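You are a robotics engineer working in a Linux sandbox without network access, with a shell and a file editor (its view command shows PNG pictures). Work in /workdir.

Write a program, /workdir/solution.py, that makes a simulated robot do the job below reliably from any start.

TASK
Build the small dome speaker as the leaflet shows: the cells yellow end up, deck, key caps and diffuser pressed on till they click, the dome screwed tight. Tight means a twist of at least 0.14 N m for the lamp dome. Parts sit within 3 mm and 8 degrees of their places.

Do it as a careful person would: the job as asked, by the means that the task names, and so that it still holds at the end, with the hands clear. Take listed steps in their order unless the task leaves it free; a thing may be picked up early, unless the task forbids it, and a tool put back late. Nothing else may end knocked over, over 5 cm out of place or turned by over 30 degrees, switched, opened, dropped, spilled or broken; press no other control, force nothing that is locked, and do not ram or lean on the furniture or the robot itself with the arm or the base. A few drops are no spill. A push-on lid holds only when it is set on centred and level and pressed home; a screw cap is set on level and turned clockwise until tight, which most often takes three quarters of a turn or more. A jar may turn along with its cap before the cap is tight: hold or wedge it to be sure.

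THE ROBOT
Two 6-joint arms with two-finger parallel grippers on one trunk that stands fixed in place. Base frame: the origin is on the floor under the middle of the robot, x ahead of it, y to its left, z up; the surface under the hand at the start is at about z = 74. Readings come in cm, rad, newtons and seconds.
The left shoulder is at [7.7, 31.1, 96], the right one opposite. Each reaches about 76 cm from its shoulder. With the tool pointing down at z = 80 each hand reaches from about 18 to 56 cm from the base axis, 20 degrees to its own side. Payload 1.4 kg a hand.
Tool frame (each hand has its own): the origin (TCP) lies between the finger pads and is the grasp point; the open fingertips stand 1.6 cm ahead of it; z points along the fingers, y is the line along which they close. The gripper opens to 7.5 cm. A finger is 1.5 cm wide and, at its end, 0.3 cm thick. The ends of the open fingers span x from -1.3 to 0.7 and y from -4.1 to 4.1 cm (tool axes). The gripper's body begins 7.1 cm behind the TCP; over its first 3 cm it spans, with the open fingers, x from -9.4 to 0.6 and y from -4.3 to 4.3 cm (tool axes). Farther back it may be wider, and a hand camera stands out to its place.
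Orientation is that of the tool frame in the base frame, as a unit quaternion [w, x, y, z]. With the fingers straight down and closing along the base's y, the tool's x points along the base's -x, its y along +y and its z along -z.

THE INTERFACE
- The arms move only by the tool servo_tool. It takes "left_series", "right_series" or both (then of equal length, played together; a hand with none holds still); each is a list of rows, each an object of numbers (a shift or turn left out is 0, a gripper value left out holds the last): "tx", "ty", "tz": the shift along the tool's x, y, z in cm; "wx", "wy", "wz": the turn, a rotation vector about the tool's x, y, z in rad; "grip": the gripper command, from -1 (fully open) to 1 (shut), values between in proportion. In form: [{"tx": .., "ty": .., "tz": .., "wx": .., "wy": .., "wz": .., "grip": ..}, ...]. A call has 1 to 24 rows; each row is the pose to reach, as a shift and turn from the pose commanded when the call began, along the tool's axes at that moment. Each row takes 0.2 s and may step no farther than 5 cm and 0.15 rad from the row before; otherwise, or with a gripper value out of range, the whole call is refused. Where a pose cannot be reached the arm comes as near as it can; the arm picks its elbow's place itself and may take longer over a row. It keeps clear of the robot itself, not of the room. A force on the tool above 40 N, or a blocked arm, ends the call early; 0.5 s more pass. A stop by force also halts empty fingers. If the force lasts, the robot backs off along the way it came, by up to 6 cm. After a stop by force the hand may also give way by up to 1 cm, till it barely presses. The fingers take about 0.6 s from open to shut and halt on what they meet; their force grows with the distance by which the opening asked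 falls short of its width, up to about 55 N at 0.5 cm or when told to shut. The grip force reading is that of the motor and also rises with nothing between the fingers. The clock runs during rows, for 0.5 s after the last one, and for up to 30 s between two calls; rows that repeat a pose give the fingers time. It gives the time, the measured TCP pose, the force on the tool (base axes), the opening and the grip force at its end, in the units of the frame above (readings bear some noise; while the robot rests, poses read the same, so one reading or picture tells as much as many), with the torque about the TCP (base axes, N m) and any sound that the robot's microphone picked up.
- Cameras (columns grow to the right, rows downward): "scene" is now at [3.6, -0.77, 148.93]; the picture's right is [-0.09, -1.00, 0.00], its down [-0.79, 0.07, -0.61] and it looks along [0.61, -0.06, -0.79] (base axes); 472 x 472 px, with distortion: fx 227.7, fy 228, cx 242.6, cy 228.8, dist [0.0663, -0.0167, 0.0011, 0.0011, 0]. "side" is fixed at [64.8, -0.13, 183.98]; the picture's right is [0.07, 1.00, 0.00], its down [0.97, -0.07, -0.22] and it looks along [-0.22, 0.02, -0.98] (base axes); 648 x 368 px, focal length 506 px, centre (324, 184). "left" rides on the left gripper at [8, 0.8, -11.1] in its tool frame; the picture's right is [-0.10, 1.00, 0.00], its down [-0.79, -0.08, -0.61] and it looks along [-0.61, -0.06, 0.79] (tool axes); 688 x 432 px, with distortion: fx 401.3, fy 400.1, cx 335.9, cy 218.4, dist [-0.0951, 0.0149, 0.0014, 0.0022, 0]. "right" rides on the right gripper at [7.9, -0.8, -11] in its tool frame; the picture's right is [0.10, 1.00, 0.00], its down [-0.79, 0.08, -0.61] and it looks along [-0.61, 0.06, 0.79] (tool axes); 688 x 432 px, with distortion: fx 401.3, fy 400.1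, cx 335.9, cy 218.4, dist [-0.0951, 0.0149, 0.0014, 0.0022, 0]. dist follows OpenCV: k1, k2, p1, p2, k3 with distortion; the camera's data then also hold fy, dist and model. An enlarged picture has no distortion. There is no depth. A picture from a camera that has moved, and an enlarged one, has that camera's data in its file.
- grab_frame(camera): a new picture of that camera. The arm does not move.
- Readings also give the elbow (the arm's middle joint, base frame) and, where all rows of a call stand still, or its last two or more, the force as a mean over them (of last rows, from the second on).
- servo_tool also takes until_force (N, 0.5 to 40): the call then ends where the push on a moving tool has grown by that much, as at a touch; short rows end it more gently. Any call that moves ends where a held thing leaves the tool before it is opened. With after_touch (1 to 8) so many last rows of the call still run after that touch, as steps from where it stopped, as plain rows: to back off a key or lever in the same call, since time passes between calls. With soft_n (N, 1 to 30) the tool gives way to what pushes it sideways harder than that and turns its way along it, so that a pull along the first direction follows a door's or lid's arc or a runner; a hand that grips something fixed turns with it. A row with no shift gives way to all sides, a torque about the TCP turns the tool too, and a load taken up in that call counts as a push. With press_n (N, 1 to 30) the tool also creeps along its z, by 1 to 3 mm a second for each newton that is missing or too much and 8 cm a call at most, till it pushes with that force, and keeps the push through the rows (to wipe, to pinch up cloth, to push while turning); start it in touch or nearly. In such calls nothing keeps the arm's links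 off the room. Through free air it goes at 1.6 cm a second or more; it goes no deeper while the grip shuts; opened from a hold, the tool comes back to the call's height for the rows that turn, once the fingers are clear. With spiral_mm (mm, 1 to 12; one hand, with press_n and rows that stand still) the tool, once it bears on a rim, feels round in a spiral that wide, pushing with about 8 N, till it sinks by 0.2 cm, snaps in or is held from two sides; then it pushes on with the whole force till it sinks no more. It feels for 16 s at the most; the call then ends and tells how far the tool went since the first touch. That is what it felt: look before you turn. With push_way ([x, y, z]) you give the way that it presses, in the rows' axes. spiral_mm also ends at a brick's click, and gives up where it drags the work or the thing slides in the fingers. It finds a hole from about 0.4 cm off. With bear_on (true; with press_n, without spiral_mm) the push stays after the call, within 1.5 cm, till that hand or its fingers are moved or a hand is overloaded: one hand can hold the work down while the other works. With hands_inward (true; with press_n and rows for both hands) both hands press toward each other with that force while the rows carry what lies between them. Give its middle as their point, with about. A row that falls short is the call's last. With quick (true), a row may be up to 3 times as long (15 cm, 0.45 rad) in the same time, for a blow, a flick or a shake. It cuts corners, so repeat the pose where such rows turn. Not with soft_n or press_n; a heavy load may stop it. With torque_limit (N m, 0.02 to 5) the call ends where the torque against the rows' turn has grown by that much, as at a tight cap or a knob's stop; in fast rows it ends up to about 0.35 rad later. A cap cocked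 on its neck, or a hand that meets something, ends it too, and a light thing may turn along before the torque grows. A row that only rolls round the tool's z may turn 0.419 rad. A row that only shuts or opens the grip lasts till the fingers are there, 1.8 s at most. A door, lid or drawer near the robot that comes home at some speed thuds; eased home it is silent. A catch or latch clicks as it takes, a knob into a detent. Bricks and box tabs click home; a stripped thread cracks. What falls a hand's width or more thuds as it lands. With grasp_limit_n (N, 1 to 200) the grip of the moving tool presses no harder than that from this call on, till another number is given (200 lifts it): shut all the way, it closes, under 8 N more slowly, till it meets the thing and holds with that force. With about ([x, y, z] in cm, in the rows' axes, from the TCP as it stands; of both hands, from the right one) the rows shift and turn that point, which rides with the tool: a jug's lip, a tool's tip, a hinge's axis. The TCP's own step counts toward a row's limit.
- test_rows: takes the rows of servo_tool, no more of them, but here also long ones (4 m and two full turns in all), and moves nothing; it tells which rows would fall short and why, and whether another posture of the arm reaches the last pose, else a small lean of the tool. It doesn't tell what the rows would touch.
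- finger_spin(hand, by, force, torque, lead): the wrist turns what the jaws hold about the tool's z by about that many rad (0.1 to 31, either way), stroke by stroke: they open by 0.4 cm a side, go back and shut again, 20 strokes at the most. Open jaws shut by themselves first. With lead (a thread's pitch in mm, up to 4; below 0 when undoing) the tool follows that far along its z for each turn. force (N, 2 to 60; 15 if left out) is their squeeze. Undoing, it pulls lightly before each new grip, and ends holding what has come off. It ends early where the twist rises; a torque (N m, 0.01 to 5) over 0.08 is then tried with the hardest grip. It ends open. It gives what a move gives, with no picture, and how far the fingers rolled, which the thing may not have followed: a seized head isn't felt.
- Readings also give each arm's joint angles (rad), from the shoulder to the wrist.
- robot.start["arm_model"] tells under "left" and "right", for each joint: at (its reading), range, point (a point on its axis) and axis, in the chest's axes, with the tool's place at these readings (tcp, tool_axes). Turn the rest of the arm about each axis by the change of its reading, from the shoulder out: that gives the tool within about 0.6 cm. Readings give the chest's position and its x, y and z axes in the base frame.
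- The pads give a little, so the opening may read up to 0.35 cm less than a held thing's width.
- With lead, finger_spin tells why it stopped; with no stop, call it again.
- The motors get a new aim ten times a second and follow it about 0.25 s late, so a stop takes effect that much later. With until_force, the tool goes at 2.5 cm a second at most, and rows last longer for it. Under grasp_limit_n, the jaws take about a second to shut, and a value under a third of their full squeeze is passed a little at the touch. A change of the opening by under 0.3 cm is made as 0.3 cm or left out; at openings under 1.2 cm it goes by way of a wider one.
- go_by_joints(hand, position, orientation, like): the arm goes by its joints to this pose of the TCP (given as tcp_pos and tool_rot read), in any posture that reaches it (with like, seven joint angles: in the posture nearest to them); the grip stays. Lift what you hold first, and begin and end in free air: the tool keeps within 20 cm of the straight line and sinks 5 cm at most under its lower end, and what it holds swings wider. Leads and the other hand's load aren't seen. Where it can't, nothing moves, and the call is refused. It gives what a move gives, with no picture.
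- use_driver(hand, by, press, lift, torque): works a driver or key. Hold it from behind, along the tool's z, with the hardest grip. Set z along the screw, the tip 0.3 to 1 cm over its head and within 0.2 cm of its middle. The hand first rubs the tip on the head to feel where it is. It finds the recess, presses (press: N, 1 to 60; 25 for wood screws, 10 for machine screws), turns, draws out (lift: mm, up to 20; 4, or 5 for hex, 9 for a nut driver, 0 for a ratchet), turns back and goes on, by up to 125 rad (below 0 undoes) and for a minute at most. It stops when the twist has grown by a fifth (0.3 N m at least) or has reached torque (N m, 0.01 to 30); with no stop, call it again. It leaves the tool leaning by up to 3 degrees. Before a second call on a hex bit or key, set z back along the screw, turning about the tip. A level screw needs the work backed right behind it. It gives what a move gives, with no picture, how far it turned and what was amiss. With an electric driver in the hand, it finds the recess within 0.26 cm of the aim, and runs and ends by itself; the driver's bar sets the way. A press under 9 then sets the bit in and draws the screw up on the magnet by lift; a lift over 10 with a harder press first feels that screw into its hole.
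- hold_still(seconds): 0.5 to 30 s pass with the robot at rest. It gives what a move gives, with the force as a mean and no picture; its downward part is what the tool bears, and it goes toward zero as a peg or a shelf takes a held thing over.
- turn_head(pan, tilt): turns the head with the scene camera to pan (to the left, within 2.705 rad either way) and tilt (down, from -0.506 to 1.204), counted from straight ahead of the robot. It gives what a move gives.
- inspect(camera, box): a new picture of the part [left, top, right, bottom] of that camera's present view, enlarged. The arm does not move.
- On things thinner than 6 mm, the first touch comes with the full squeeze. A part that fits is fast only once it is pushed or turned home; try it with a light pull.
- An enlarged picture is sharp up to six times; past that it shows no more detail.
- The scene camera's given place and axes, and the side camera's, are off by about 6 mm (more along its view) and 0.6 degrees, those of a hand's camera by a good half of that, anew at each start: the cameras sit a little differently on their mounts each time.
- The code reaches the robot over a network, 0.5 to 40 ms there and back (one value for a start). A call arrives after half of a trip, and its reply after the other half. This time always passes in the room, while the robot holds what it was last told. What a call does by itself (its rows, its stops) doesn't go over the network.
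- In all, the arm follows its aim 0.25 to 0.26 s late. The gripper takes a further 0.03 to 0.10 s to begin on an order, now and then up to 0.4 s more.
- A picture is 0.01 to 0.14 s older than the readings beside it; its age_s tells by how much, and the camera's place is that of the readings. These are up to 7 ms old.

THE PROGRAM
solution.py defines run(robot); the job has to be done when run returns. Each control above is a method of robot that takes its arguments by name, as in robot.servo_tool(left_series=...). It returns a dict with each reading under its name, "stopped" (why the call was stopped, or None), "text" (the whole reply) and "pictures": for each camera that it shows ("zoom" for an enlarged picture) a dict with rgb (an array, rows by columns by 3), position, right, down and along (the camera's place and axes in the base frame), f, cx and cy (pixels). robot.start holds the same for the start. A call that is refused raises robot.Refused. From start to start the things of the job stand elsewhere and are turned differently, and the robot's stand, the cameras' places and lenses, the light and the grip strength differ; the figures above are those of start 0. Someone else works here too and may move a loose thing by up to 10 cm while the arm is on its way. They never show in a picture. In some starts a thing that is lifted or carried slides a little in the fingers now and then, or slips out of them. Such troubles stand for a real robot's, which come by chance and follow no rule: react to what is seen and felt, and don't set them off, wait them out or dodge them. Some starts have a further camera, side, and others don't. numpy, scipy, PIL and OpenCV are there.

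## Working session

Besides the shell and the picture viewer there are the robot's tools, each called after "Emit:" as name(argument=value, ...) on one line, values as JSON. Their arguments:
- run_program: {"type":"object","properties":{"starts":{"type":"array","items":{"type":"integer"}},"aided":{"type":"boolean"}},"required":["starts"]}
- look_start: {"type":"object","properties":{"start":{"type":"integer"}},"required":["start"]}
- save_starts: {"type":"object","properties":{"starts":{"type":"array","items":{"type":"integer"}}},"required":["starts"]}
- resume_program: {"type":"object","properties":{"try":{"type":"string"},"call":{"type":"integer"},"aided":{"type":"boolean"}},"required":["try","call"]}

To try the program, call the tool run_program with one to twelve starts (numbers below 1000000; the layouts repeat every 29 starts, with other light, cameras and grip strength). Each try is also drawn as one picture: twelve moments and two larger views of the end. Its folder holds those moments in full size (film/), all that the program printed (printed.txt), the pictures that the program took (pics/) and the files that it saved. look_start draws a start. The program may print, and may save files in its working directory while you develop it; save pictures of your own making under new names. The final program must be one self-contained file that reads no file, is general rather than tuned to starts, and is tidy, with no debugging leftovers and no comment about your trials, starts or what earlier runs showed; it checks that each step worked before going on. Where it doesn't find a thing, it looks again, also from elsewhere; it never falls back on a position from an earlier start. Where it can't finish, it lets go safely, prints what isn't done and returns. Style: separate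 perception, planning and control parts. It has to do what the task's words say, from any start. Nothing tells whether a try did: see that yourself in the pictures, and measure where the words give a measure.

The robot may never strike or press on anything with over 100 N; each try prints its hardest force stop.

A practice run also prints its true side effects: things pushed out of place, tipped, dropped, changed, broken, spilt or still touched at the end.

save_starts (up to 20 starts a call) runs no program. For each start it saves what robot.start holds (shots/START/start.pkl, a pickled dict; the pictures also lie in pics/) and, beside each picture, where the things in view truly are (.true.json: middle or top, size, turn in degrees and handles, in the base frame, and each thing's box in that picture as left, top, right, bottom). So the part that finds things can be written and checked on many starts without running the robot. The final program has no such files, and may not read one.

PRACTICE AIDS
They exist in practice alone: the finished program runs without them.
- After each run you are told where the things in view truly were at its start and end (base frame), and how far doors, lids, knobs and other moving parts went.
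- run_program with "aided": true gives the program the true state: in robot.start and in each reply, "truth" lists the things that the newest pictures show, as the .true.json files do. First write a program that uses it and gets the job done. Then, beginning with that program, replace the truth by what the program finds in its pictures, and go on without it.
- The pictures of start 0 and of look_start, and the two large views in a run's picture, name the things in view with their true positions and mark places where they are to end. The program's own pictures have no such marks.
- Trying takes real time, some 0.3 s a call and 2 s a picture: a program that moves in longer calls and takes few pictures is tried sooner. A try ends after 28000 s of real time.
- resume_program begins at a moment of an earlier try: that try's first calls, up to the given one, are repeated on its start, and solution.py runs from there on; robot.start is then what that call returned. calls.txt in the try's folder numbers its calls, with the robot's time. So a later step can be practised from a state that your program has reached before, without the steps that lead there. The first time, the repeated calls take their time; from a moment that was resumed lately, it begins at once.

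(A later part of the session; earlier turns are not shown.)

Emit:
run_program(starts=[0,1,2], aided=true)

```text
start 0: the program ran to its end; ended at 628 s after 646 calls; force stops 1, the hardest at 40 N; side effects: none; picture: runs/011_start0/film.png
truly, at the start (base frame, cm): speaker foot middle [49.0, -6.7, 79.2], turned 94.0 degrees; battery cell middle [44.7, 22.7, 76.1], turned -90.0 degrees; battery cell middle [44.7, 17.2, 76.1], turned -90.0 degrees; circuit board middle [54.0, 23.2, 75.1], turned -65.0 degrees; spacer sleeve middle [44.7, 33.7, 75.2], turned -90.0 degrees; spacer sleeve middle [44.7, 28.2, 75.2], turned -90.0 degrees; speaker driver middle [54.0, 35.2, 75.4], turned -120.0 degrees; grille sleeve middle [50.4, -40.2, 78.9], turned -102.0 degrees; lamp deck middle [53.7, -26.1, 75.4], turned -67.0 degrees; power key cap middle [45.4, -19.7, 74.9], turned -102.0 degrees; light key cap middle [44.4, -24.1, 74.9], turned -102.0 degrees; light diffuser middle [40.7, -41.2, 76.3], turned -102.0 degrees; lamp dome middle [43.8, -31.8, 77.6], turned -102.0 degrees; right speaker tray middle [48.9, -31.7, 74.7], turned -102.0 degrees; left speaker tray middle [50.5, 27.7, 74.7], turned -90.0 degrees
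truly, at the end (base frame, cm): speaker foot middle [32.5, 0.6, 79.2], turned -88.0 degrees; battery cell middle [30.5, 1.8, 77.5], turned 141.0 degrees; battery cell middle [30.6, -0.9, 77.5], turned -118.0 degrees; circuit board middle [32.5, 0.5, 80.2], turned -88.0 degrees; spacer sleeve middle [32.6, -2.6, 80.5], turned -140.0 degrees; spacer sleeve middle [32.4, 3.8, 80.5], turned -116.0 degrees; speaker driver middle [18.0, 3.7, 75.0], turned 179.0 degrees; grille sleeve middle [32.4, 0.6, 79.5], turned -40.0 degrees; lamp deck middle [32.5, 0.6, 84.6], turned -88.0 degrees; power key cap middle [29.1, 2.3, 85.1], turned 20.0 degrees; light key cap middle [29.3, -1.5, 85.1], turned -81.0 degrees; light diffuser middle [32.5, 0.6, 86.4], turned -40.0 degrees; lamp dome middle [32.5, 0.6, 88.3], turned -41.0 degrees; left speaker tray middle [50.5, 27.7, 74.7], turned -90.0 degrees; right speaker tray middle [48.9, -31.7, 74.7], turned -102.0 degrees; speaker leaflet middle [76.1, -2.2, 87.3], turned -96.0 degrees
p148 l r OK sc 0.47 n 100 sur 2 d [ 0.01  0.   -0.03] [-0.08  0.02  0.01]
[630 615s 1145r] TEXT servo_tool stops so far: 3, the hardest at 40 N
[631 616s 1146r] TEXT servo_tool stops so far: 3, the hardest at 40 N
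[632 617s 1149r] TEXT servo_tool stops so far: 3, the hardest at 40 N
[633 618s 1151r] TEXT servo_tool stops so far: 3, the hardest at 40 N
[634 619s 1154r] TEXT servo_tool stops so far: 3, the hardest at 40 N
[635 620s 1157r] TEXT servo_tool stops so far: 3, the hardest at 40 N
[635 620s 1157r] lower r to 0.75 left 0.71 miss [ 0.05 -0.    0.71] [ 0.16 -0.28  0.15] F [0.4 0.9 0. ]
[636 620s 1160r] TEXT servo_tool stops so far: 3, the hardest at 40 N
[637 621s 1163r] TEXT servo_tool stops so far: 3, the hardest at 40 N
[638 622s 1166r] TEXT servo_tool stops so far: 3, the hardest at 40 N
[639 623s 1169r] TEXT servo_tool stops so far: 3, the hardest at 40 N
[640 623s 1172r] TEXT servo_tool stops so far: 3, the hardest at 40 N
[641 624s 1175r] TEXT servo_tool stops so far: 3, the hardest at 40 N
[641 624s 1175r] lower r to -0.60 left 0.45 miss [-0.06 -0.03  0.45] [ 0.14 -0.53 -0.12] F [-1.2 -0.2  7. ]
[641 624s 1175r] REPORT seated dome 0.4475792195801489
[642 625s 1178r] TEXT servo_tool stops so far: 3, the hardest at 40 N
[643 626s 1180r] TEXT servo_tool stops so far: 3, the hardest at 40 N
[644 628s 1181r] TEXT servo_tool stops so far: 3, the hardest at 40 N
[646 628s 1182r]   sight p149 r deck OK sc 0.70 n 88 col 0.81 sur 2 d [-0.07 -0.1   0.01] [ 0.17 -0.27  0.46] err [-0.83 -0.53 -0.22] yaw -0.5 lean 1.1/0
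[646 628s 1182r]   sight p149 r grille OK sc 0.58 n 90 col 0.64 sur 1 d [-0.03 -0.03  0.02] [-0.27  0.04  0.03] err [-0.85 -0.58 -0.17]  lean 1.2/0
[646 628s 1182r]   sight p149 r dome OK sc 0.56 n 86 col 0.76 sur 9 d [-0.12  0.    0.85] [ 0.95 -0.91 -0.06] err [-0.77 -0.59  0.02]  lean 1.5/0
[646 628s 1183r]   sight p150 l deck OK sc 0.66 n 83 col 0.61 sur 1 d [ 0.08  0.07 -0.04] [ 0.    0.03 -0.44] err [-0.81 -0.54 -0.22] yaw -0.6 lean 1.1/0
[646 628s 1183r]   sight p150 l grille OK sc 0.59 n 57 col 0.67 sur 1 d [-0.04 -0.02  0.  ] [0.18 0.24 0.02] err [-0.83 -0.6  -0.17]  lean 1.2/0
[646 628s 1183r]   sight p150 l dome OK sc 0.47 n 91 col 0.78 sur 7 d [ 0.22  0.17 -0.03] [-0.83  0.82  0.04] err [-0.71 -0.5  -0.15]  lean 1.6/0
[646 628s 1183r]   fingers p150 l r OK sc 0.67 n 69 sur 2 d [-0.04  0.01 -0.01] [ 0.18  0.08 -0.02]
[646 628s 1183r] REPORT placed dome [-0.01  0.02  0.52 -0.    0.01  2.62]
[646 628s 1183r] end; pictures 150 cpu 91

start 1: the program ran to its end; ended at 35 s after 19 calls; force stops 0; side effects: none; picture: runs/011_start1/film.png
truly, at the start (base frame, cm): speaker foot middle [57.6, -11.0, 79.2], turned 130.0 degrees; battery cell middle [44.7, 12.7, 76.1], turned -90.0 degrees; battery cell middle [44.7, 7.2, 76.1], turned -90.0 degrees; circuit board middle [54.0, 13.2, 75.1], turned -65.0 degrees; spacer sleeve middle [44.7, 23.7, 75.2], turned -90.0 degrees; spacer sleeve middle [44.7, 18.2, 75.2], turned -90.0 degrees; speaker driver middle [54.0, 25.2, 75.4], turned -120.0 degrees; grille sleeve middle [56.3, -47.7, 78.9], turned -85.0 degrees; lamp deck middle [55.3, -33.3, 75.4], turned -50.0 degrees; power key cap middle [45.4, -29.7, 74.9], turned -85.0 degrees; light key cap middle [45.8, -34.2, 74.9], turned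 -85.0 degrees; light diffuser middle [47.5, -51.6, 76.3], turned -85.0 degrees; lamp dome middle [47.5, -41.7, 77.6], turned -85.0 degrees; right speaker tray middle [52.4, -40.1, 74.7], turned -85.0 degrees; left speaker tray middle [50.5, 17.7, 74.7], turned -90.0 degrees
truly, at the end (base frame, cm): speaker foot middle [57.6, -11.0, 79.2], turned 130.0 degrees; battery cell middle [44.7, 12.7, 76.1], turned -90.0 degrees; battery cell middle [44.7, 7.2, 76.1], turned -90.0 degrees; circuit board middle [54.0, 13.2, 75.1], turned -65.0 degrees; spacer sleeve middle [44.7, 23.7, 75.2], turned -90.0 degrees; spacer sleeve middle [44.7, 18.2, 75.2], turned -90.0 degrees; speaker driver middle [54.0, 25.2, 75.4], turned -120.0 degrees; grille sleeve middle [56.3, -47.7, 78.9], turned -85.0 degrees; lamp deck middle [55.3, -33.3, 75.4], turned -50.0 degrees; light diffuser middle [47.5, -51.6, 76.3], turned -85.0 degrees; lamp dome middle [47.5, -41.7, 77.6], turned -85.0 degrees; speaker leaflet middle [79.7, -12.8, 87.3], turned -86.0 degrees; right speaker tray middle [52.4, -40.1, 74.7], turned -85.0 degrees; left speaker tray middle [50.5, 17.7, 74.7], turned -90.0 degrees
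 True [ 58.07 -11.29  79.49] 129
[10 6s 17r] find grille True [ 56.89 -48.14  78.67] -0
[10 6s 20r] find driver True [54.9  25.05 75.16] -121
[10 6s 27r] find deck True [ 63.8  -54.01  75.24] -80
[10 6s 27r] find dome True [ 48.22 -42.14  77.4 ] -0
[10 6s 28r] find cell True [45.67 12.52 75.92] 0
[10 6s 28r] find cell True [45.67  7.   75.92] 0
[10 6s 29r] find spacer True [45.73 23.55 75.  ] -0
[10 6s 29r] find spacer True [45.72 18.02 75.  ] -0
[10 6s 30r] find red key cap True [ 46.19 -30.03  74.75] 0
[10 6s 30r] find yellow key cap True [ 46.62 -34.55  74.75] 0
[10 6s 32r] find diffuser True [ 48.13 -51.97  76.09] -0
[11 25s 45r] travel r [ 44.98 -16.08  90.72] h20 t40 miss [-0.22 -0.41  0.03] gap 7.5
[12 25s 47r]   sight p8 r foot OK sc 0.61 n 242 col 0.67 sur 2 d [ 0.75 -0.55  0.57] [-1.3   1.04  1.38] err [ 0.33 -0.3   0.27] yaw -0.7 lean 0.1/0
[13 28s 50r] travel r [ 51.73 -20.06  93.99] h55 t25 miss [-0.07  0.38  0.12] gap 7.5
[14 28s 51r]   sight p9 r foot OK sc 0.65 n 369 col 0.72 sur 5 d [-0.14  0.22 -0.26] [-0.07  0.48 -0.33] err [-0.15 -0.49  0.22] yaw -0.6 lean 0.1/0
[15 32s 54r] travel r [47.1  -8.66 93.94] h-15 t25 miss [ 0.04 -0.21 -0.26] gap 7.5
[16 32s 55r]   sight p10 r foot OK sc 0.67 n 368 col 0.55 sur 4 d [0.08 0.11 0.04] [ 0.15 -0.74 -0.19] err [-0.18 -0.5   0.19] yaw -0.8 lean 0.1/0
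[18 35s 58r] travel r [ 48.55 -14.7   94.78] h20 t20 miss [ 0.02  0.32 -0.18] gap 1.75
[19 35s 59r]   sight p11 r foot OK sc 0.65 n 390 col 0.80 sur 1 d [ 0.03 -0.02  0.01] [-0.12 -0.13  0.11] err [-0.19 -0.51  0.19] yaw -0.8 lean 0.1/0
[19 35s 62r] EXC Traceback (most recent call last):
  File "solution.py", line 1700, in run
    try: _run(Spy(robot))
         ~~~~^^^^^^^^^^^^
  File "solution.py", line 1625, in run
    Assembly(robot).build()
    ~~~~~~~~~~~~~~~~~~~~~^^
  File "solution.py", line 1615, in build
    self.bring_foot()
    ~~~~~~~~~~~~~~~^^
  File "solution.py", line 1540, in bring_foot
    transfer = self.take(arm, foot, lambda: plan_transfer(world, arm.hand, foot, goal, spins))
  File "solution.py", line 1515, in take
    arm.travel(shifted(part.pose() @ transfer.grip, (0, 0, top + 1.3)))
    ~~~~~~~~~~^^^^^^^^^^^^^^^^^^^^^^^^^^^^^^^^^^^^^^^^^^^^^^^^^^^^^^^^^
  File "solution.py", line 1685, in g
    r=f(s,*a,**k); show(s,r,*a,**k); return r
  File "solution.py", line 1365, in travel
    raise Trouble(f"the {self.hand.side} hand has no free way")
<run_path>.Trouble: the right hand has no free way

[19 35s 62r] end; pictures 11 cpu 22

start 2: the program ran to its end; ended at 90 s after 66 calls; force stops 0; side effects: lamp cell1 is still touched; picture: runs/011_start2/film.png
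truly, at the start (base frame, cm): speaker foot middle [48.2, -15.2, 79.2], turned -96.0 degrees; battery cell middle [44.7, 7.7, 76.1], turned -90.0 degrees; battery cell middle [44.7, 2.2, 76.1], turned -90.0 degrees; circuit board middle [54.0, 8.2, 75.1], turned -65.0 degrees; spacer sleeve middle [44.7, 18.7, 75.2], turned -90.0 degrees; spacer sleeve middle [44.7, 13.2, 75.2], turned -90.0 degrees; speaker driver middle [54.0, 20.2, 75.4], turned -120.0 degrees; grille sleeve middle [53.0, -52.8, 78.9], turned -99.0 degrees; lamp deck middle [55.5, -38.5, 75.4], turned -64.0 degrees; power key cap middle [46.8, -32.6, 74.9], turned -99.0 degrees; light key cap middle [46.1, -37.0, 74.9], turned -99.0 degrees; light diffuser middle [43.4, -54.3, 76.3], turned -99.0 degrees; lamp dome middle [45.9, -44.8, 77.6], turned -99.0 degrees; right speaker tray middle [51.1, -44.4, 74.7], turned -99.0 degrees; left speaker tray middle [50.5, 12.7, 74.7], turned -90.0 degrees
truly, at the end (base frame, cm): speaker foot middle [32.3, -0.4, 79.2], turned -80.0 degrees; battery cell middle [44.7, 7.7, 76.1], turned -90.0 degrees; battery cell middle [44.2, 1.2, 76.3], turned -86.0 degrees; circuit board middle [54.0, 8.2, 75.1], turned -65.0 degrees; spacer sleeve middle [44.7, 18.7, 75.2], turned -90.0 degrees; spacer sleeve middle [44.7, 13.2, 75.2], turned -90.0 degrees; speaker driver middle [54.0, 20.2, 75.4], turned -120.0 degrees; grille sleeve middle [53.0, -52.8, 78.9], turned -99.0 degrees; lamp deck middle [55.5, -38.5, 75.4], turned -64.0 degrees; light diffuser middle [43.4, -54.3, 76.3], turned -99.0 degrees; lamp dome middle [45.9, -44.8, 77.6], turned -99.0 degrees; left speaker tray middle [50.5, 12.7, 74.7], turned -90.0 degrees; speaker leaflet middle [77.1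, -13.5, 87.3], turned -83.0 degrees; right speaker tray middle [51.1, -44.4, 74.7], turned -99.0 degrees
0
[47 66s 97r] travel r [ 22.89 -19.51  98.77] h65 t40 miss [ 0.32 -0.05  0.33] gap 1.4
[48 68s 99r] TEXT servo_tool left hand out of reach, approached as far as the arm can: row 10 (row 10: the arm would meet the robot's body; short by 1.2 cm and 0.052 rad)
[49 69s 100r] TEXT servo_tool left hand out of reach, approached as far as the arm can: row 1 (row 1: the arm would meet the robot's body; short by 2.1 cm and 0.087 rad)
[49 69s 100r] travel l [22.73 10.64 90.55] h-49 t40 miss [ 1.   15.46  3.43] gap 7.49
[50 69s 102r]   sight p16 l foot OK sc 0.60 n 205 col 0.76 sur 4 d [ 0.01 -0.84 -1.01] [-1.06  1.23 -2.54] err [-0.21  0.22  0.08] yaw -0.3 lean 0.3/0
[51 73s 105r] travel l [21.69  2.46 93.8 ] h-14 t25 miss [6.13 9.89 0.03] gap 7.49
[52 73s 106r]   sight p17 l foot OK sc 0.64 n 455 col 0.85 sur 12 d [-0.04  0.26  0.52] [-0.33 -0.17 -0.4 ] err [ 0.04 -0.07 -0.07] yaw -0.4 lean 0.3/0
[54 79s 110r] travel l [31.27 10.21 93.65] h-84 t25 miss [ 2.71  7.1  -0.13] gap 7.49
[55 79s 111r]   sight p18 l foot OK sc 0.67 n 358 col 0.77 sur 18 d [ 0.55 -0.14  0.17] [-0.38 -0.54 -0.14] err [ 0.23 -0.27 -0.21] yaw -0.8 lean 0.4/0
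[57 82s 114r] travel l [43.9   2.31 82.16] h-36 t20 miss [ 2.19  6.82 -0.92] gap 2.95
[58 82s 115r]   sight p19 l cell OK sc 0.54 n 160 col 0.71 sur 3 d [-0.03  0.38  0.15] [-0.63  0.23 -0.08] err [ 0.31 -0.62 -0.48]  lean 0.0/0
[59 86s 119r] travel l [44.86  1.67 80.23] h-30 t4 miss [ 1.87  3.92 -0.55] gap 2.95
[60 86s 120r]   sight p20 l cell OK sc 0.50 n 159 col 0.61 sur 5 d [-0.19  0.09  0.04] [ 0.36  1.12 -0.12] err [ 0.14 -0.5  -0.5 ]  lean 0.1/0
[65 90s 126r] lower l to 1.55 left 1.66 miss [-0.01 -0.26  1.66] [ 0.93 -0.19 -0.11] F [-3.9  2.8  2.6]
[66 90s 127r]   sight p21 l cell NO sc 0.11 n 160 col 0.37 sur -1 d [ 0.14 -0.21 -0.07] [ 0.74  0.01 -0.43] err [ 0.64  0.5  -0.7 ]  lean 0.1/34
[66 90s 127r] EXC Traceback (most recent call last):
  File "solution.py", line 1700, in run
    try: _run(Spy(robot))
         ~~~~^^^^^^^^^^^^
  File "solution.py", line 1625, in run
    Assembly(robot).build()
    ~~~~~~~~~~~~~~~~~~~~~^^
  File "solution.py", line 1617, in build
    self.fit(part)
    ~~~~~~~~^^^^^^
  File "solution.py", line 1576, in fit
    transfer = self.take(arm, part, lambda: plan_transfer(world, hand, part, world.seat(part), spins))
  File "solution.py", line 1518, in take
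    raise Trouble(f"the {part.name} is not under the hand")
<run_path>.Trouble: the cell is not under the hand

[66 90s 127r] end; pictures 21 cpu 25
```

```bash
cd /workdir; grep -v "stops so far" runs/011_start0/printed.txt | grep -v "sight\|fingers" | cut -c1-190 | sed 's/servo_tool //' | head -190
```

```text
[2 2s 3r] travel l [25. 45. 98.] h34 t-0 miss [-0.05  0.07 -0.23] gap 7.5
[4 6s 7r] travel r [ 24. -48.  98.] h-40 t-0 miss [0.08 0.29 0.12] gap 7.5
[10 7s 11r] find board True [55.34 22.13 74.9 ] -66
[10 7s 18r] find foot True [49.54 -7.46 79.33] 94
[10 7s 19r] find grille True [ 50.59 -40.71  78.55] 0
[10 7s 24r] find driver True [55.14 34.04 75.17] -141
[10 7s 29r] find deck True [ 54.26 -26.79  75.21] -68
[10 7s 30r] find dome True [ 44.28 -32.3   77.43] -0
[10 7s 31r] find cell True [45.84 21.71 75.93] 0
[10 7s 31r] find cell True [45.79 16.25 75.93] 0
[10 7s 32r] find spacer True [45.91 27.14 75.  ] 0
[10 7s 32r] find spacer True [45.97 32.58 75.  ] 0
[10 7s 33r] find red key cap True [ 45.99 -20.32  74.75] 0
[10 7s 33r] find yellow key cap True [ 45.   -24.66  74.75] 0
[10 7s 35r] find diffuser True [ 40.85 -41.24  76.11] -0
[11 27s 50r] travel r [ 36.99 -13.96  90.56] h27 t40 miss [ 0.13 -0.39  0.16] gap 7.5
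[13 31s 54r] travel r [ 44.07 -16.83  93.89] h62 t25 miss [-0.29  0.12  0.01] gap 7.5
[15 35s 58r] travel r [37.81 -6.26 93.95] h-8 t25 miss [-0.04 -0.19 -0.2 ] gap 7.5
[18 38s 62r] travel r [ 40.25 -12.03  94.84] h28 t20 miss [-0.12  0.23 -0.03] gap 1.79
[20 45s 71r] travel r [ 48.7  -10.73  87.56] h-47 t4 miss [-0.04  0.24  0.17] gap 1.79
[25 48s 75r] lower r to 2.60 left 2.45 miss [-0.07 -0.15  2.45] [0.47 0.17 0.07] F [3.  1.5 0.6]
[32 53s 80r] lower r to 0.00 left -0.37 miss [-0.14 -0.1  -0.37] [ 0.21 -0.04 -0.03] F [1.4 1.1 0.4]
[33 54s 81r] clamp gap 0.5
[38 64s 96r] travel r [32.14  3.04 84.86] h130 t4 miss [ 0.19 -0.05 -0.62] gap 0.5
[42 67s 100r] lower r to -1.00 left 0.12 miss [-0.01  0.    0.12] [ 0.21  0.27 -0.22] F [-0.2  0.7  3.8]
[47 75s 108r] travel r [ 22.92 -19.46  98.53] h65 t40 miss [ 0.15 -0.12  0.15] gap 1.4
[48 78s 110r] TEXT left hand out of reach, approached as far as the arm can: row 10 (row 10: the arm would meet the robot's body; short by 0.7 cm and 0.035 rad)
[49 78s 111r] TEXT left hand out of reach, approached as far as the arm can: row 1 (row 1: the arm would meet the robot's body; short by 1.6 cm and 0.07 rad)
[49 78s 111r] travel l [22.74 10.66 90.31] h-49 t40 miss [ 1.12 14.4   3.34] gap 7.5
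[51 82s 115r] travel l [21.61  2.59 93.61] h-14 t25 miss [5.81 9.31 0.4 ] gap 7.5
[54 87s 120r] travel l [30.89 10.66 93.52] h-84 t25 miss [ 2.5   6.58 -0.08] gap 7.5
[57 92s 124r] travel l [43.63 21.6  82.2 ] h-13 t20 miss [-0.28  5.67 -0.09] gap 2.94
[59 94s 128r] travel l [44.69 21.82 79.93] h-10 t4 miss [ 0.06  3.9  -0.18] gap 2.94
[62 96s 130r] lower l to 1.55 left 1.55 miss [0.11 0.64 1.55] [-0.14  0.52 -0.82] F [2.1 0.6 1.2]
[69 101s 135r] lower l to 0.00 left -0.03 miss [-0.11 -0.04 -0.03] [0.05 0.26 0.03] F [ 2.5 -0.8 -0.9]
[70 102s 137r] clamp gap 1.68
[75 113s 153r] travel l [29.8   1.56 82.22] h-139 t5 miss [0.64 0.63 0.24] gap 1.68
[82 117s 161r] lower l to 1.90 left 1.94 miss [0.04 0.01 1.94] [-0.16  0.1   0.12] F [ 0.4 -0.4  0.4]
[88 120s 168r] lower l to 1.05 left 0.88 miss [-0.02  0.06  0.88] [ 0.21  0.06 -0.17] F [0.1 0.4 0.1]
[93 124s 175r] lower l to -0.60 left -0.01 miss [-0.04  0.06 -0.01] [ 0.11  0.01 -0.02] F [-0.2  0.7  7. ]
[93 124s 175r] REPORT seated cell -0.010311742489150788
[98 128s 181r] REPORT placed cell [-0.    0.02  0.02 -0.01 -0.01 -0.7 ]
[102 137s 190r] travel l [42.73 16.97 82.26] h-20 t20 miss [0.27 0.22 0.37] gap 2.98
[104 140s 194r] travel l [44.03 16.54 80.19] h-20 t-0 miss [0.05 0.35 0.05] gap 2.98
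[110 143s 197r] lower l to 1.55 left 1.28 miss [-0.17 -0.04  1.28] [0.14 0.57 0.18] F [-6.3  2.3  0.9]
[116 147s 201r] lower l to 0.00 left 0.01 miss [ 0.01 -0.04  0.01] [-0.02 -0.03  0.28] F [0.  0.6 0.9]
[117 148s 203r] clamp gap 1.68
[121 154s 213r] travel l [29.57 -1.02 82.5 ] h-49 t0 miss [ 0.15 -0.07  0.2 ] gap 1.68
[127 158s 222r] lower l to 1.90 left 1.95 miss [-0.08 -0.11  1.95] [ 0.22 -0.09  0.15] F [ 0.1 -0.5  0.7]
[132 161s 227r] lower l to 1.05 left 1.08 miss [-0.05 -0.03  1.08] [ 0.02 -0.04  0.12] F [-3.   3.1  0.6]
[137 164s 236r] lower l to -0.60 left 0.00 miss [-0.04 -0.07  0.  ] [-0.03  0.11 -0.26] F [-0.2 -0.2  4.7]
[137 164s 236r] REPORT seated cell 0.003349524412087135
[142 168s 241r] REPORT placed cell [ 0.02  0.02  0.06 -0.    0.    1.06]
[145 173s 246r] travel l [51.85 22.75 81.04] h-9 t20 miss [-0.48 -0.25  0.07] gap 3.07
[147 177s 250r] travel l [53.35 22.63 78.09] h-66 t4 miss [0.25 0.4  0.23] gap 3.07
[152 180s 253r] lower l to 1.10 left 1.11 miss [-0.06  0.03  1.11] [0.14 0.16 0.1 ] F [-2.1  0.7  0.1]
[157 183s 255r] lower l to 0.00 left 0.03 miss [-0.05 -0.07  0.03] [-0.04 -0.19  0.07] F [ 6.2 -0.2 -0.2]
[158 184s 256r] clamp gap 1.9
[162 189s 264r] travel l [31.64  0.29 87.98] h-89 t5 miss [ 0.07 -0.13  0.25] gap 1.9
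[169 194s 271r] lower l to 5.52 left 5.51 miss [-0.11 -0.03  5.51] [ 0.06 -0.06  0.03] F [-0.4  1.   0.1]
[175 197s 277r] lower l to 4.67 left 4.47 miss [ 0.02 -0.    4.47] [-0.    0.11  0.13] F [-0.3  1.5 -0.1]
[182 204s 288r] lower l to -0.60 left -0.04 miss [ 0.01  0.01 -0.04] [ 0.08  0.18 -0.06] F [-0.4 -0.1  5.2]
[182 204s 288r] REPORT seated board -0.03824955757785631
[187 208s 294r] REPORT placed board [ 0.05  0.05  0.08  0.    0.   -0.01]
[189 214s 299r] travel l [42.68 27.53 81.27] h-4 t20 miss [ 0.4  -0.15  0.35] gap 2.51
[191 216s 303r] travel l [44.08 27.61 78.18] h-10 t4 miss [-0.01  0.16  0.1 ] gap 2.51
[196 219s 306r] lower l to 1.25 left 1.23 miss [-0.09  0.06  1.23] [-0.04  0.09  0.13] F [-1.9  0.7 -0.2]
[201 222s 310r] lower l to 0.00 left -0.14 miss [-0.15 -0.03 -0.14] [0.07 0.18 0.04] F [-2.2 -0.7  0.5]
[202 223s 311r] clamp gap 1.18
[205 227s 318r] travel l [31.41  3.58 87.97] h-49 t4 miss [-0.08  0.03  0.01] gap 1.18
[213 233s 328r] lower l to 5.36 left 5.23 miss [0.05 0.   5.23] [-0.1  -0.27 -0.01] F [ 3.  -2.7  0.6]
[218 236s 334r] lower l to 4.51 left 4.50 miss [0.   0.02 4.5 ] [0.14 0.11 0.08] F [ 0.5 -0.8 -0.3]
[226 243s 351r] lower l to -0.60 left -0.09 miss [ 0.07  0.02 -0.09] [ 0.02  0.16 -0.12] F [ 1.  -2.3  7.3]
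[226 243s 351r] REPORT seated spacer -0.0908456714043524
[231 247s 360r] REPORT placed spacer [-0.02  0.02  0.08 -0.   -0.    0.87]
[233 252s 363r] travel l [42.72 32.85 81.26] h4 t20 miss [-0.26 -0.27 -0.24] gap 2.48
[235 254s 368r] travel l [44.08 33.08 78.24] h0 t4 miss [0.03 0.04 0.15] gap 2.48
[241 258s 372r] lower l to 1.25 left 1.20 miss [0.01 0.08 1.2 ] [ 0.01 -0.15  0.16] F [0.9 0.9 1.1]
[246 261s 375r] lower l to 0.00 left -0.14 miss [-0.19 -0.04 -0.14] [-0.02  0.53 -0.3 ] F [-2.3  0.7  0.2]
[247 262s 377r] clamp gap 1.2
[251 268s 387r] travel l [31.5  -2.76 87.98] h-49 t4 miss [0.13 0.02 0.2 ] gap 1.2
[257 272s 393r] lower l to 5.36 left 5.34 miss [ 0.01 -0.11  5.34] [0.2  0.02 0.04] F [ 1.4 -0.7  0.8]
[264 276s 404r] lower l to 4.51 left 4.52 miss [ 0.02 -0.03  4.52] [-0.09 -0.06  0.02] F [ 1.6 -0.7  2.7]
[271 283s 425r] lower l to -0.60 left -0.03 miss [-0.02 -0.02 -0.03] [-0.06 -0.06 -0.06] F [ 3.1 -3.5  3.8]
[271 283s 425r] REPORT seated spacer -0.027777275918126065
[276 287s 440r] REPORT placed spacer [ 0.02 -0.02  0.1  -0.   -0.    0.7 ]
[278 292s 445r] travel l [51.94 34.25 81.36] h5 t20 miss [-0.03 -0.21  0.13] gap 4.61
[280 297s 451r] travel l [53.54 34.53 78.42] h-49 t-0 miss [0.02 0.35 0.05] gap 4.61
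[286 301s 456r] lower l to 1.00 left 0.94 miss [-0.06  0.02  0.94] [0.11 0.05 0.12] F [-6.8  0.1 -0.2]
[290 303s 459r] lower l to 0.00 left 0.04 miss [-0.03 -0.11  0.04] [0.03 0.25 0.08] F [ 3.6  0.2 -0.6]
[291 304s 461r] clamp gap 3.28
[295 310s 473r] travel l [31.7   0.13 88.64] h-0 t-1 miss [0.05 0.02 0.04] gap 3.28
[301 314s 483r] lower l to 3.76 left 3.73 miss [ 0.05 -0.13  3.73] [-0.    0.05  0.01] F [ 0.6 -0.8 -0.3]
[308 319s 500r] lower l to 2.91 left 3.19 miss [-0.06 -0.06  3.19] [ 0.24 -0.17  0.12] F [ 0.5 -0.4  2.7]
[311 320s 505r] lower l to 3.76 left 3.70 miss [-0.1  -0.02  3.7 ] [-0.01  0.06  0.23] F [-1.   1.2 -0.4]
[320 326s 525r] lower l to 2.91 left 3.15 miss [0.02 0.01 3.15] [ 0.05 -0.1   0.02] F [-1.6  2.6  3.5]
[323 327s 529r] lower l to 3.76 left 3.38 miss [-0.13  0.14  3.38] [-0.39  0.45 -0.02] F [-5.   3.8 -2. ]
[332 334s 548r] lower l to 2.91 left 3.19 miss [-0.02 -0.03  3.19] [ 0.17  0.08 -0.02] F [-0.1  1.4  6.7]
[335 335s 552r] lower l to 3.76 left 3.55 miss [ 0.21 -0.16  3.55] [ 0.38 -0.24  0.13] F [-1.5  2.1 -0.7]
[341 339s 564r] lower l to 2.91 left 3.24 miss [ 0.21 -0.1   3.24] [ 0.38 -0.51 -0.15] F [ 2.4 -1.8  4.7]
[344 342s 574r] lower l to -0.60 left 3.16 miss [-0.17  0.07  3.16] [ 0.05  0.54 -0.1 ] F [0.8 0.6 6.4]
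[344 342s 574r] REPORT seated driver 3.1612897466999215
[349 346s 586r] REPORT placed driver [0. 0. 0. 0. 0. 0.]
[350 351s 591r] travel l [22.62 19.57 98.49] h-65 t40 miss [ 0.1  -0.21  0.14] gap 4.07
[351 355s 595r] travel r [ 41.54 -38.81  92.04] h-14 t20 miss [-0.06  0.3   0.1 ] gap 1.4
[353 358s 601r] travel r [ 47.04 -45.05  85.8 ] h-21 t16 miss [ 0.04 -0.07  0.22] gap 1.4
[359 362s 606r] lower r to 1.80 left 1.75 miss [-0.    0.02  1.75] [-0.07 -0.16 -0.07] F [ 4.8 -1.9  0.1]
[364 366s 611r] lower r to 0.00 left -0.02 miss [ 0.01 -0.05 -0.02] [-0.11  0.28  0.03] F [ 3.5 -0.8  0.3]
[365 367s 612r] clamp gap 0.32
[370 376s 631r] travel r [34.28 -3.6  86.26] h41 t15 miss [ 0.17 -0.02  0.43] gap 0.31
[376 380s 639r] lower r to 1.32 left 1.37 miss [-0.05 -0.05  1.37] [ 0.43 -0.06 -0.12] F [4.2 3.3 0.3]
[383 384s 651r] lower r to 0.47 left 0.28 miss [-0.01 -0.    0.28] [ 0.05 -0.05 -0.11] F [-2.2 -3.  -1. ]
[388 388s 663r] lower r to -0.60 left -0.05 miss [ 0.14  0.06 -0.05] [ 0.08 -0.18 -0.03] F [1.5 2.5 6.7]
[388 388s 663r] REPORT seated grille -0.04900106467053433
[393 391s 671r] REPORT placed grille [ 0.01  0.01 -0.02  0.   -0.    2.58]
[395 396s 676r] travel r [ 49.54 -27.08  83.14] h4 t20 miss [-0.08  0.16  0.23] gap 6.1
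[397 400s 682r] travel r [ 52.39 -27.04  78.85] h52 t4 miss [ 0.19 -0.2   0.08] gap 6.1
[402 403s 685r] lower r to 0.95 left 0.83 miss [-0.    0.03  0.83] [ 0.02 -0.06  0.04] F [-0.4  0.5  0.9]
[407 406s 688r] lower r to 0.00 left -0.11 miss [-0.12  0.1  -0.11] [-0.45  0.28 -0.09] F [-4.8  0.   0.2]
[408 407s 691r] clamp gap 4.8
[412 413s 702r] travel r [31.67  0.06 88.81] h31 t3 miss [0.19 0.08 0.44] gap 4.8
[419 418s 710r] lower r to 1.40 left 1.32 miss [-0.05  0.01  1.32] [ 0.33 -0.07 -0.09] F [2.6 3.1 0.1]
[425 422s 718r] lower r to 0.55 left 0.54 miss [-0.06  0.07  0.54] [-0.1  -0.   -0.05] F [-0.3 -0.6  0.2]
[430 426s 734r] lower r to -0.60 left -0.01 miss [ 0.02 -0.   -0.01] [-0.29 -0.17  0.08] F [-1.  -0.9  4.6]
[430 426s 734r] REPORT seated deck -0.008334077254474437
[433 429s 749r] TEXT heard: snap
[439 436s 773r] REPORT click deck False
[444 439s 784r] REPORT placed deck [-0.02  0.02 -0.09 -0.   -0.    0.  ]
[448 446s 790r] travel r [ 42.81 -20.74  80.99] h14 t20 miss [ 0.   -0.06  0.04] gap 2.39
[450 448s 795r] travel r [ 44.06 -20.45  77.88] h10 t4 miss [-0.22 -0.05 -0.13] gap 2.39
[456 452s 799r] lower r to 0.90 left 0.74 miss [-0.06 -0.05  0.74] [ 0.01 -0.04  0.22] F [0.9 0.6 0.4]
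[461 455s 802r] lower r to 0.00 left -0.05 miss [ 0.15  0.03 -0.05] [-0.22 -0.3   0.02] F [0.7 1.5 0.9]
[462 456s 804r] clamp gap 1.11
[467 465s 818r] travel r [28.49  1.8  88.56] h131 t5 miss [ 0.17 -0.1   0.19] gap 1.11
[474 469s 828r] lower r to 1.06 left 1.01 miss [-0.07  0.03  1.01] [ 0.03 -0.02 -0.05] F [0.4 0.9 0.8]
[479 473s 836r] lower r to 0.21 left 0.15 miss [-0.01 -0.04  0.15] [ 0.05  0.12 -0.23] F [-0.3 -0.7  0.4]
[486 478s 856r] lower r to -0.60 left -0.20 miss [ 0.07  0.01 -0.2 ] [0.38 0.24 0.11] F [ 0.   1.2 10.1]
[486 478s 856r] REPORT seated red key cap -0.19673594679490236
[495 487s 896r] REPORT click red key cap False
[500 491s 908r] REPORT placed red key cap [-0.01  0.01 -0.09  0.   -0.   -2.62]
[504 499s 916r] travel r [ 39.79 -25.29  83.26] h8 t20 miss [-0.16  0.11 -0.4 ] gap 2.39
[506 502s 920r] travel r [ 43.07 -24.89  77.93] h10 t4 miss [-0.26  0.02 -0.52] gap 2.39
[509 504s 922r] lower r to 0.90 left 0.91 miss [-0.06 -0.15  0.91] [0.22 0.31 0.11] F [ 1.  -0.7 -0.1]
[514 507s 926r] lower r to 0.00 left -0.07 miss [-0.18 -0.07 -0.07] [ 0.09  0.41 -0.03] F [-3.9 -0.9  0.7]
[515 508s 927r] clamp gap 1.11
[519 513s 935r] travel r [28.24 -2.19 88.72] h31 t3 miss [ 0.05 -0.1   0.14] gap 1.11
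[524 516s 942r] lower r to 1.06 left 1.04 miss [-0.03 -0.08  1.04] [ 0.05  0.41 -0.12] F [-2.5 -2.2  0. ]
[531 521s 953r] lower r to 0.21 left 0.14 miss [0.01 0.   0.14] [ 0.06 -0.3   0.12] F [-0.7  0.2  0.3]
[535 524s 962r] lower r to -0.60 left -0.10 miss [ 0.03  0.01 -0.1 ] [ 0.05 -0.3  -0.06] F [-0.3  0.   4.3]
[535 524s 962r] REPORT seated yellow key cap -0.09720116814015967
[544 534s 999r] REPORT click yellow key cap False
[549 538s 1006r] REPORT placed yellow key cap [-0.    0.02 -0.1  -0.    0.    1.93]
[551 543s 1010r] travel r [ 37.66 -41.19  82.4 ] h-19 t20 miss [-0.06  0.29 -0.18] gap 3.4
[553 546s 1014r] travel r [ 39.05 -41.86  80.65] h-20 t4 miss [ 0.11 -0.03  0.  ] gap 3.4
[558 549s 1017r] lower r to 2.50 left 2.47 miss [ 0.03 -0.05  2.47] [0.04 0.11 0.1 ] F [-1.9  0.9  0.9]
[564 553s 1021r] lower r to 0.00 left -0.03 miss [-0.02 -0.05 -0.03] [ 0.   -0.06 -0.12] F [0.2 0.9 1.2]
[565 554s 1022r] clamp gap 2.09
[569 560s 1031r] travel r [31.64 -0.15 90.05] h41 t2 miss [ 0.18 -0.11  0.17] gap 2.09
[576 565s 1039r] lower r to 1.37 left 1.35 miss [0.05 0.   1.35] [-0.02  0.03 -0.06] F [0.  0.  2.3]
[581 568s 1047r] lower r to 0.52 left 0.58 miss [0.01 0.06 0.58] [ 0.23 -0.2  -0.12] F [1.1 0.1 0.8]
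[585 571s 1056r] lower r to -0.60 left 0.01 miss [0.01 0.06 0.01] [ 0.16 -0.35 -0.05] F [ 0.4 -0.3  3.4]
[585 571s 1056r] REPORT seated diffuser 0.012707173144661965
[594 581s 1092r] REPORT click diffuser False
[599 585s 1101r] REPORT placed diffuser [-0.02  0.03 -0.17  0.01 -0.01  2.62]
[602 591s 1106r] travel r [ 40.96 -32.49  83.77] h-4 t20 miss [-0.18 -0.06  0.07] gap 6.68
[605 595s 1111r] travel r [ 42.05 -32.52  81.33] h-10 t4 miss [ 0.13 -0.06  0.  ] gap 6.68
[610 598s 1114r] lower r to 2.60 left 2.60 miss [-0.02 -0.04  2.6 ] [ 0.03 -0.04 -0.1 ] F [-0.6 -1.1  0.1]
[617 603s 1119r] lower r to 0.00 left -0.08 miss [-0.03 -0.03 -0.08] [ 0.   -0.03 -0.02] F [-0.8 -0.1  0.9]
[618 604s 1122r] clamp gap 5.49
[622 610s 1133r] travel r [31.68 -0.13 90.39] h51 t3 miss [-0.    0.1  -0.18] gap 5.49
[627 614s 1140r] lower r to 1.60 left 1.50 miss [0.03 0.03 1.5 ] [-0.02  0.03 -0.23] F [ 1.   1.7 -0.2]
[635 620s 1157r] lower r to 0.75 left 0.71 miss [ 0.05 -0.    0.71] [ 0.16 -0.28  0.15] F [0.4 0.9 0. ]
[641 624s 1175r] lower r to -0.60 left 0.45 miss [-0.06 -0.03  0.45] [ 0.14 -0.53 -0.12] F [-1.2 -0.2  7. ]
[641 624s 1175r] REPORT seated dome 0.4475792195801489
[646 628s 1183r] REPORT placed dome [-0.01  0.02  0.52 -0.    0.01  2.62]
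[646 628s 1183r] end; pictures 150 cpu 91
```

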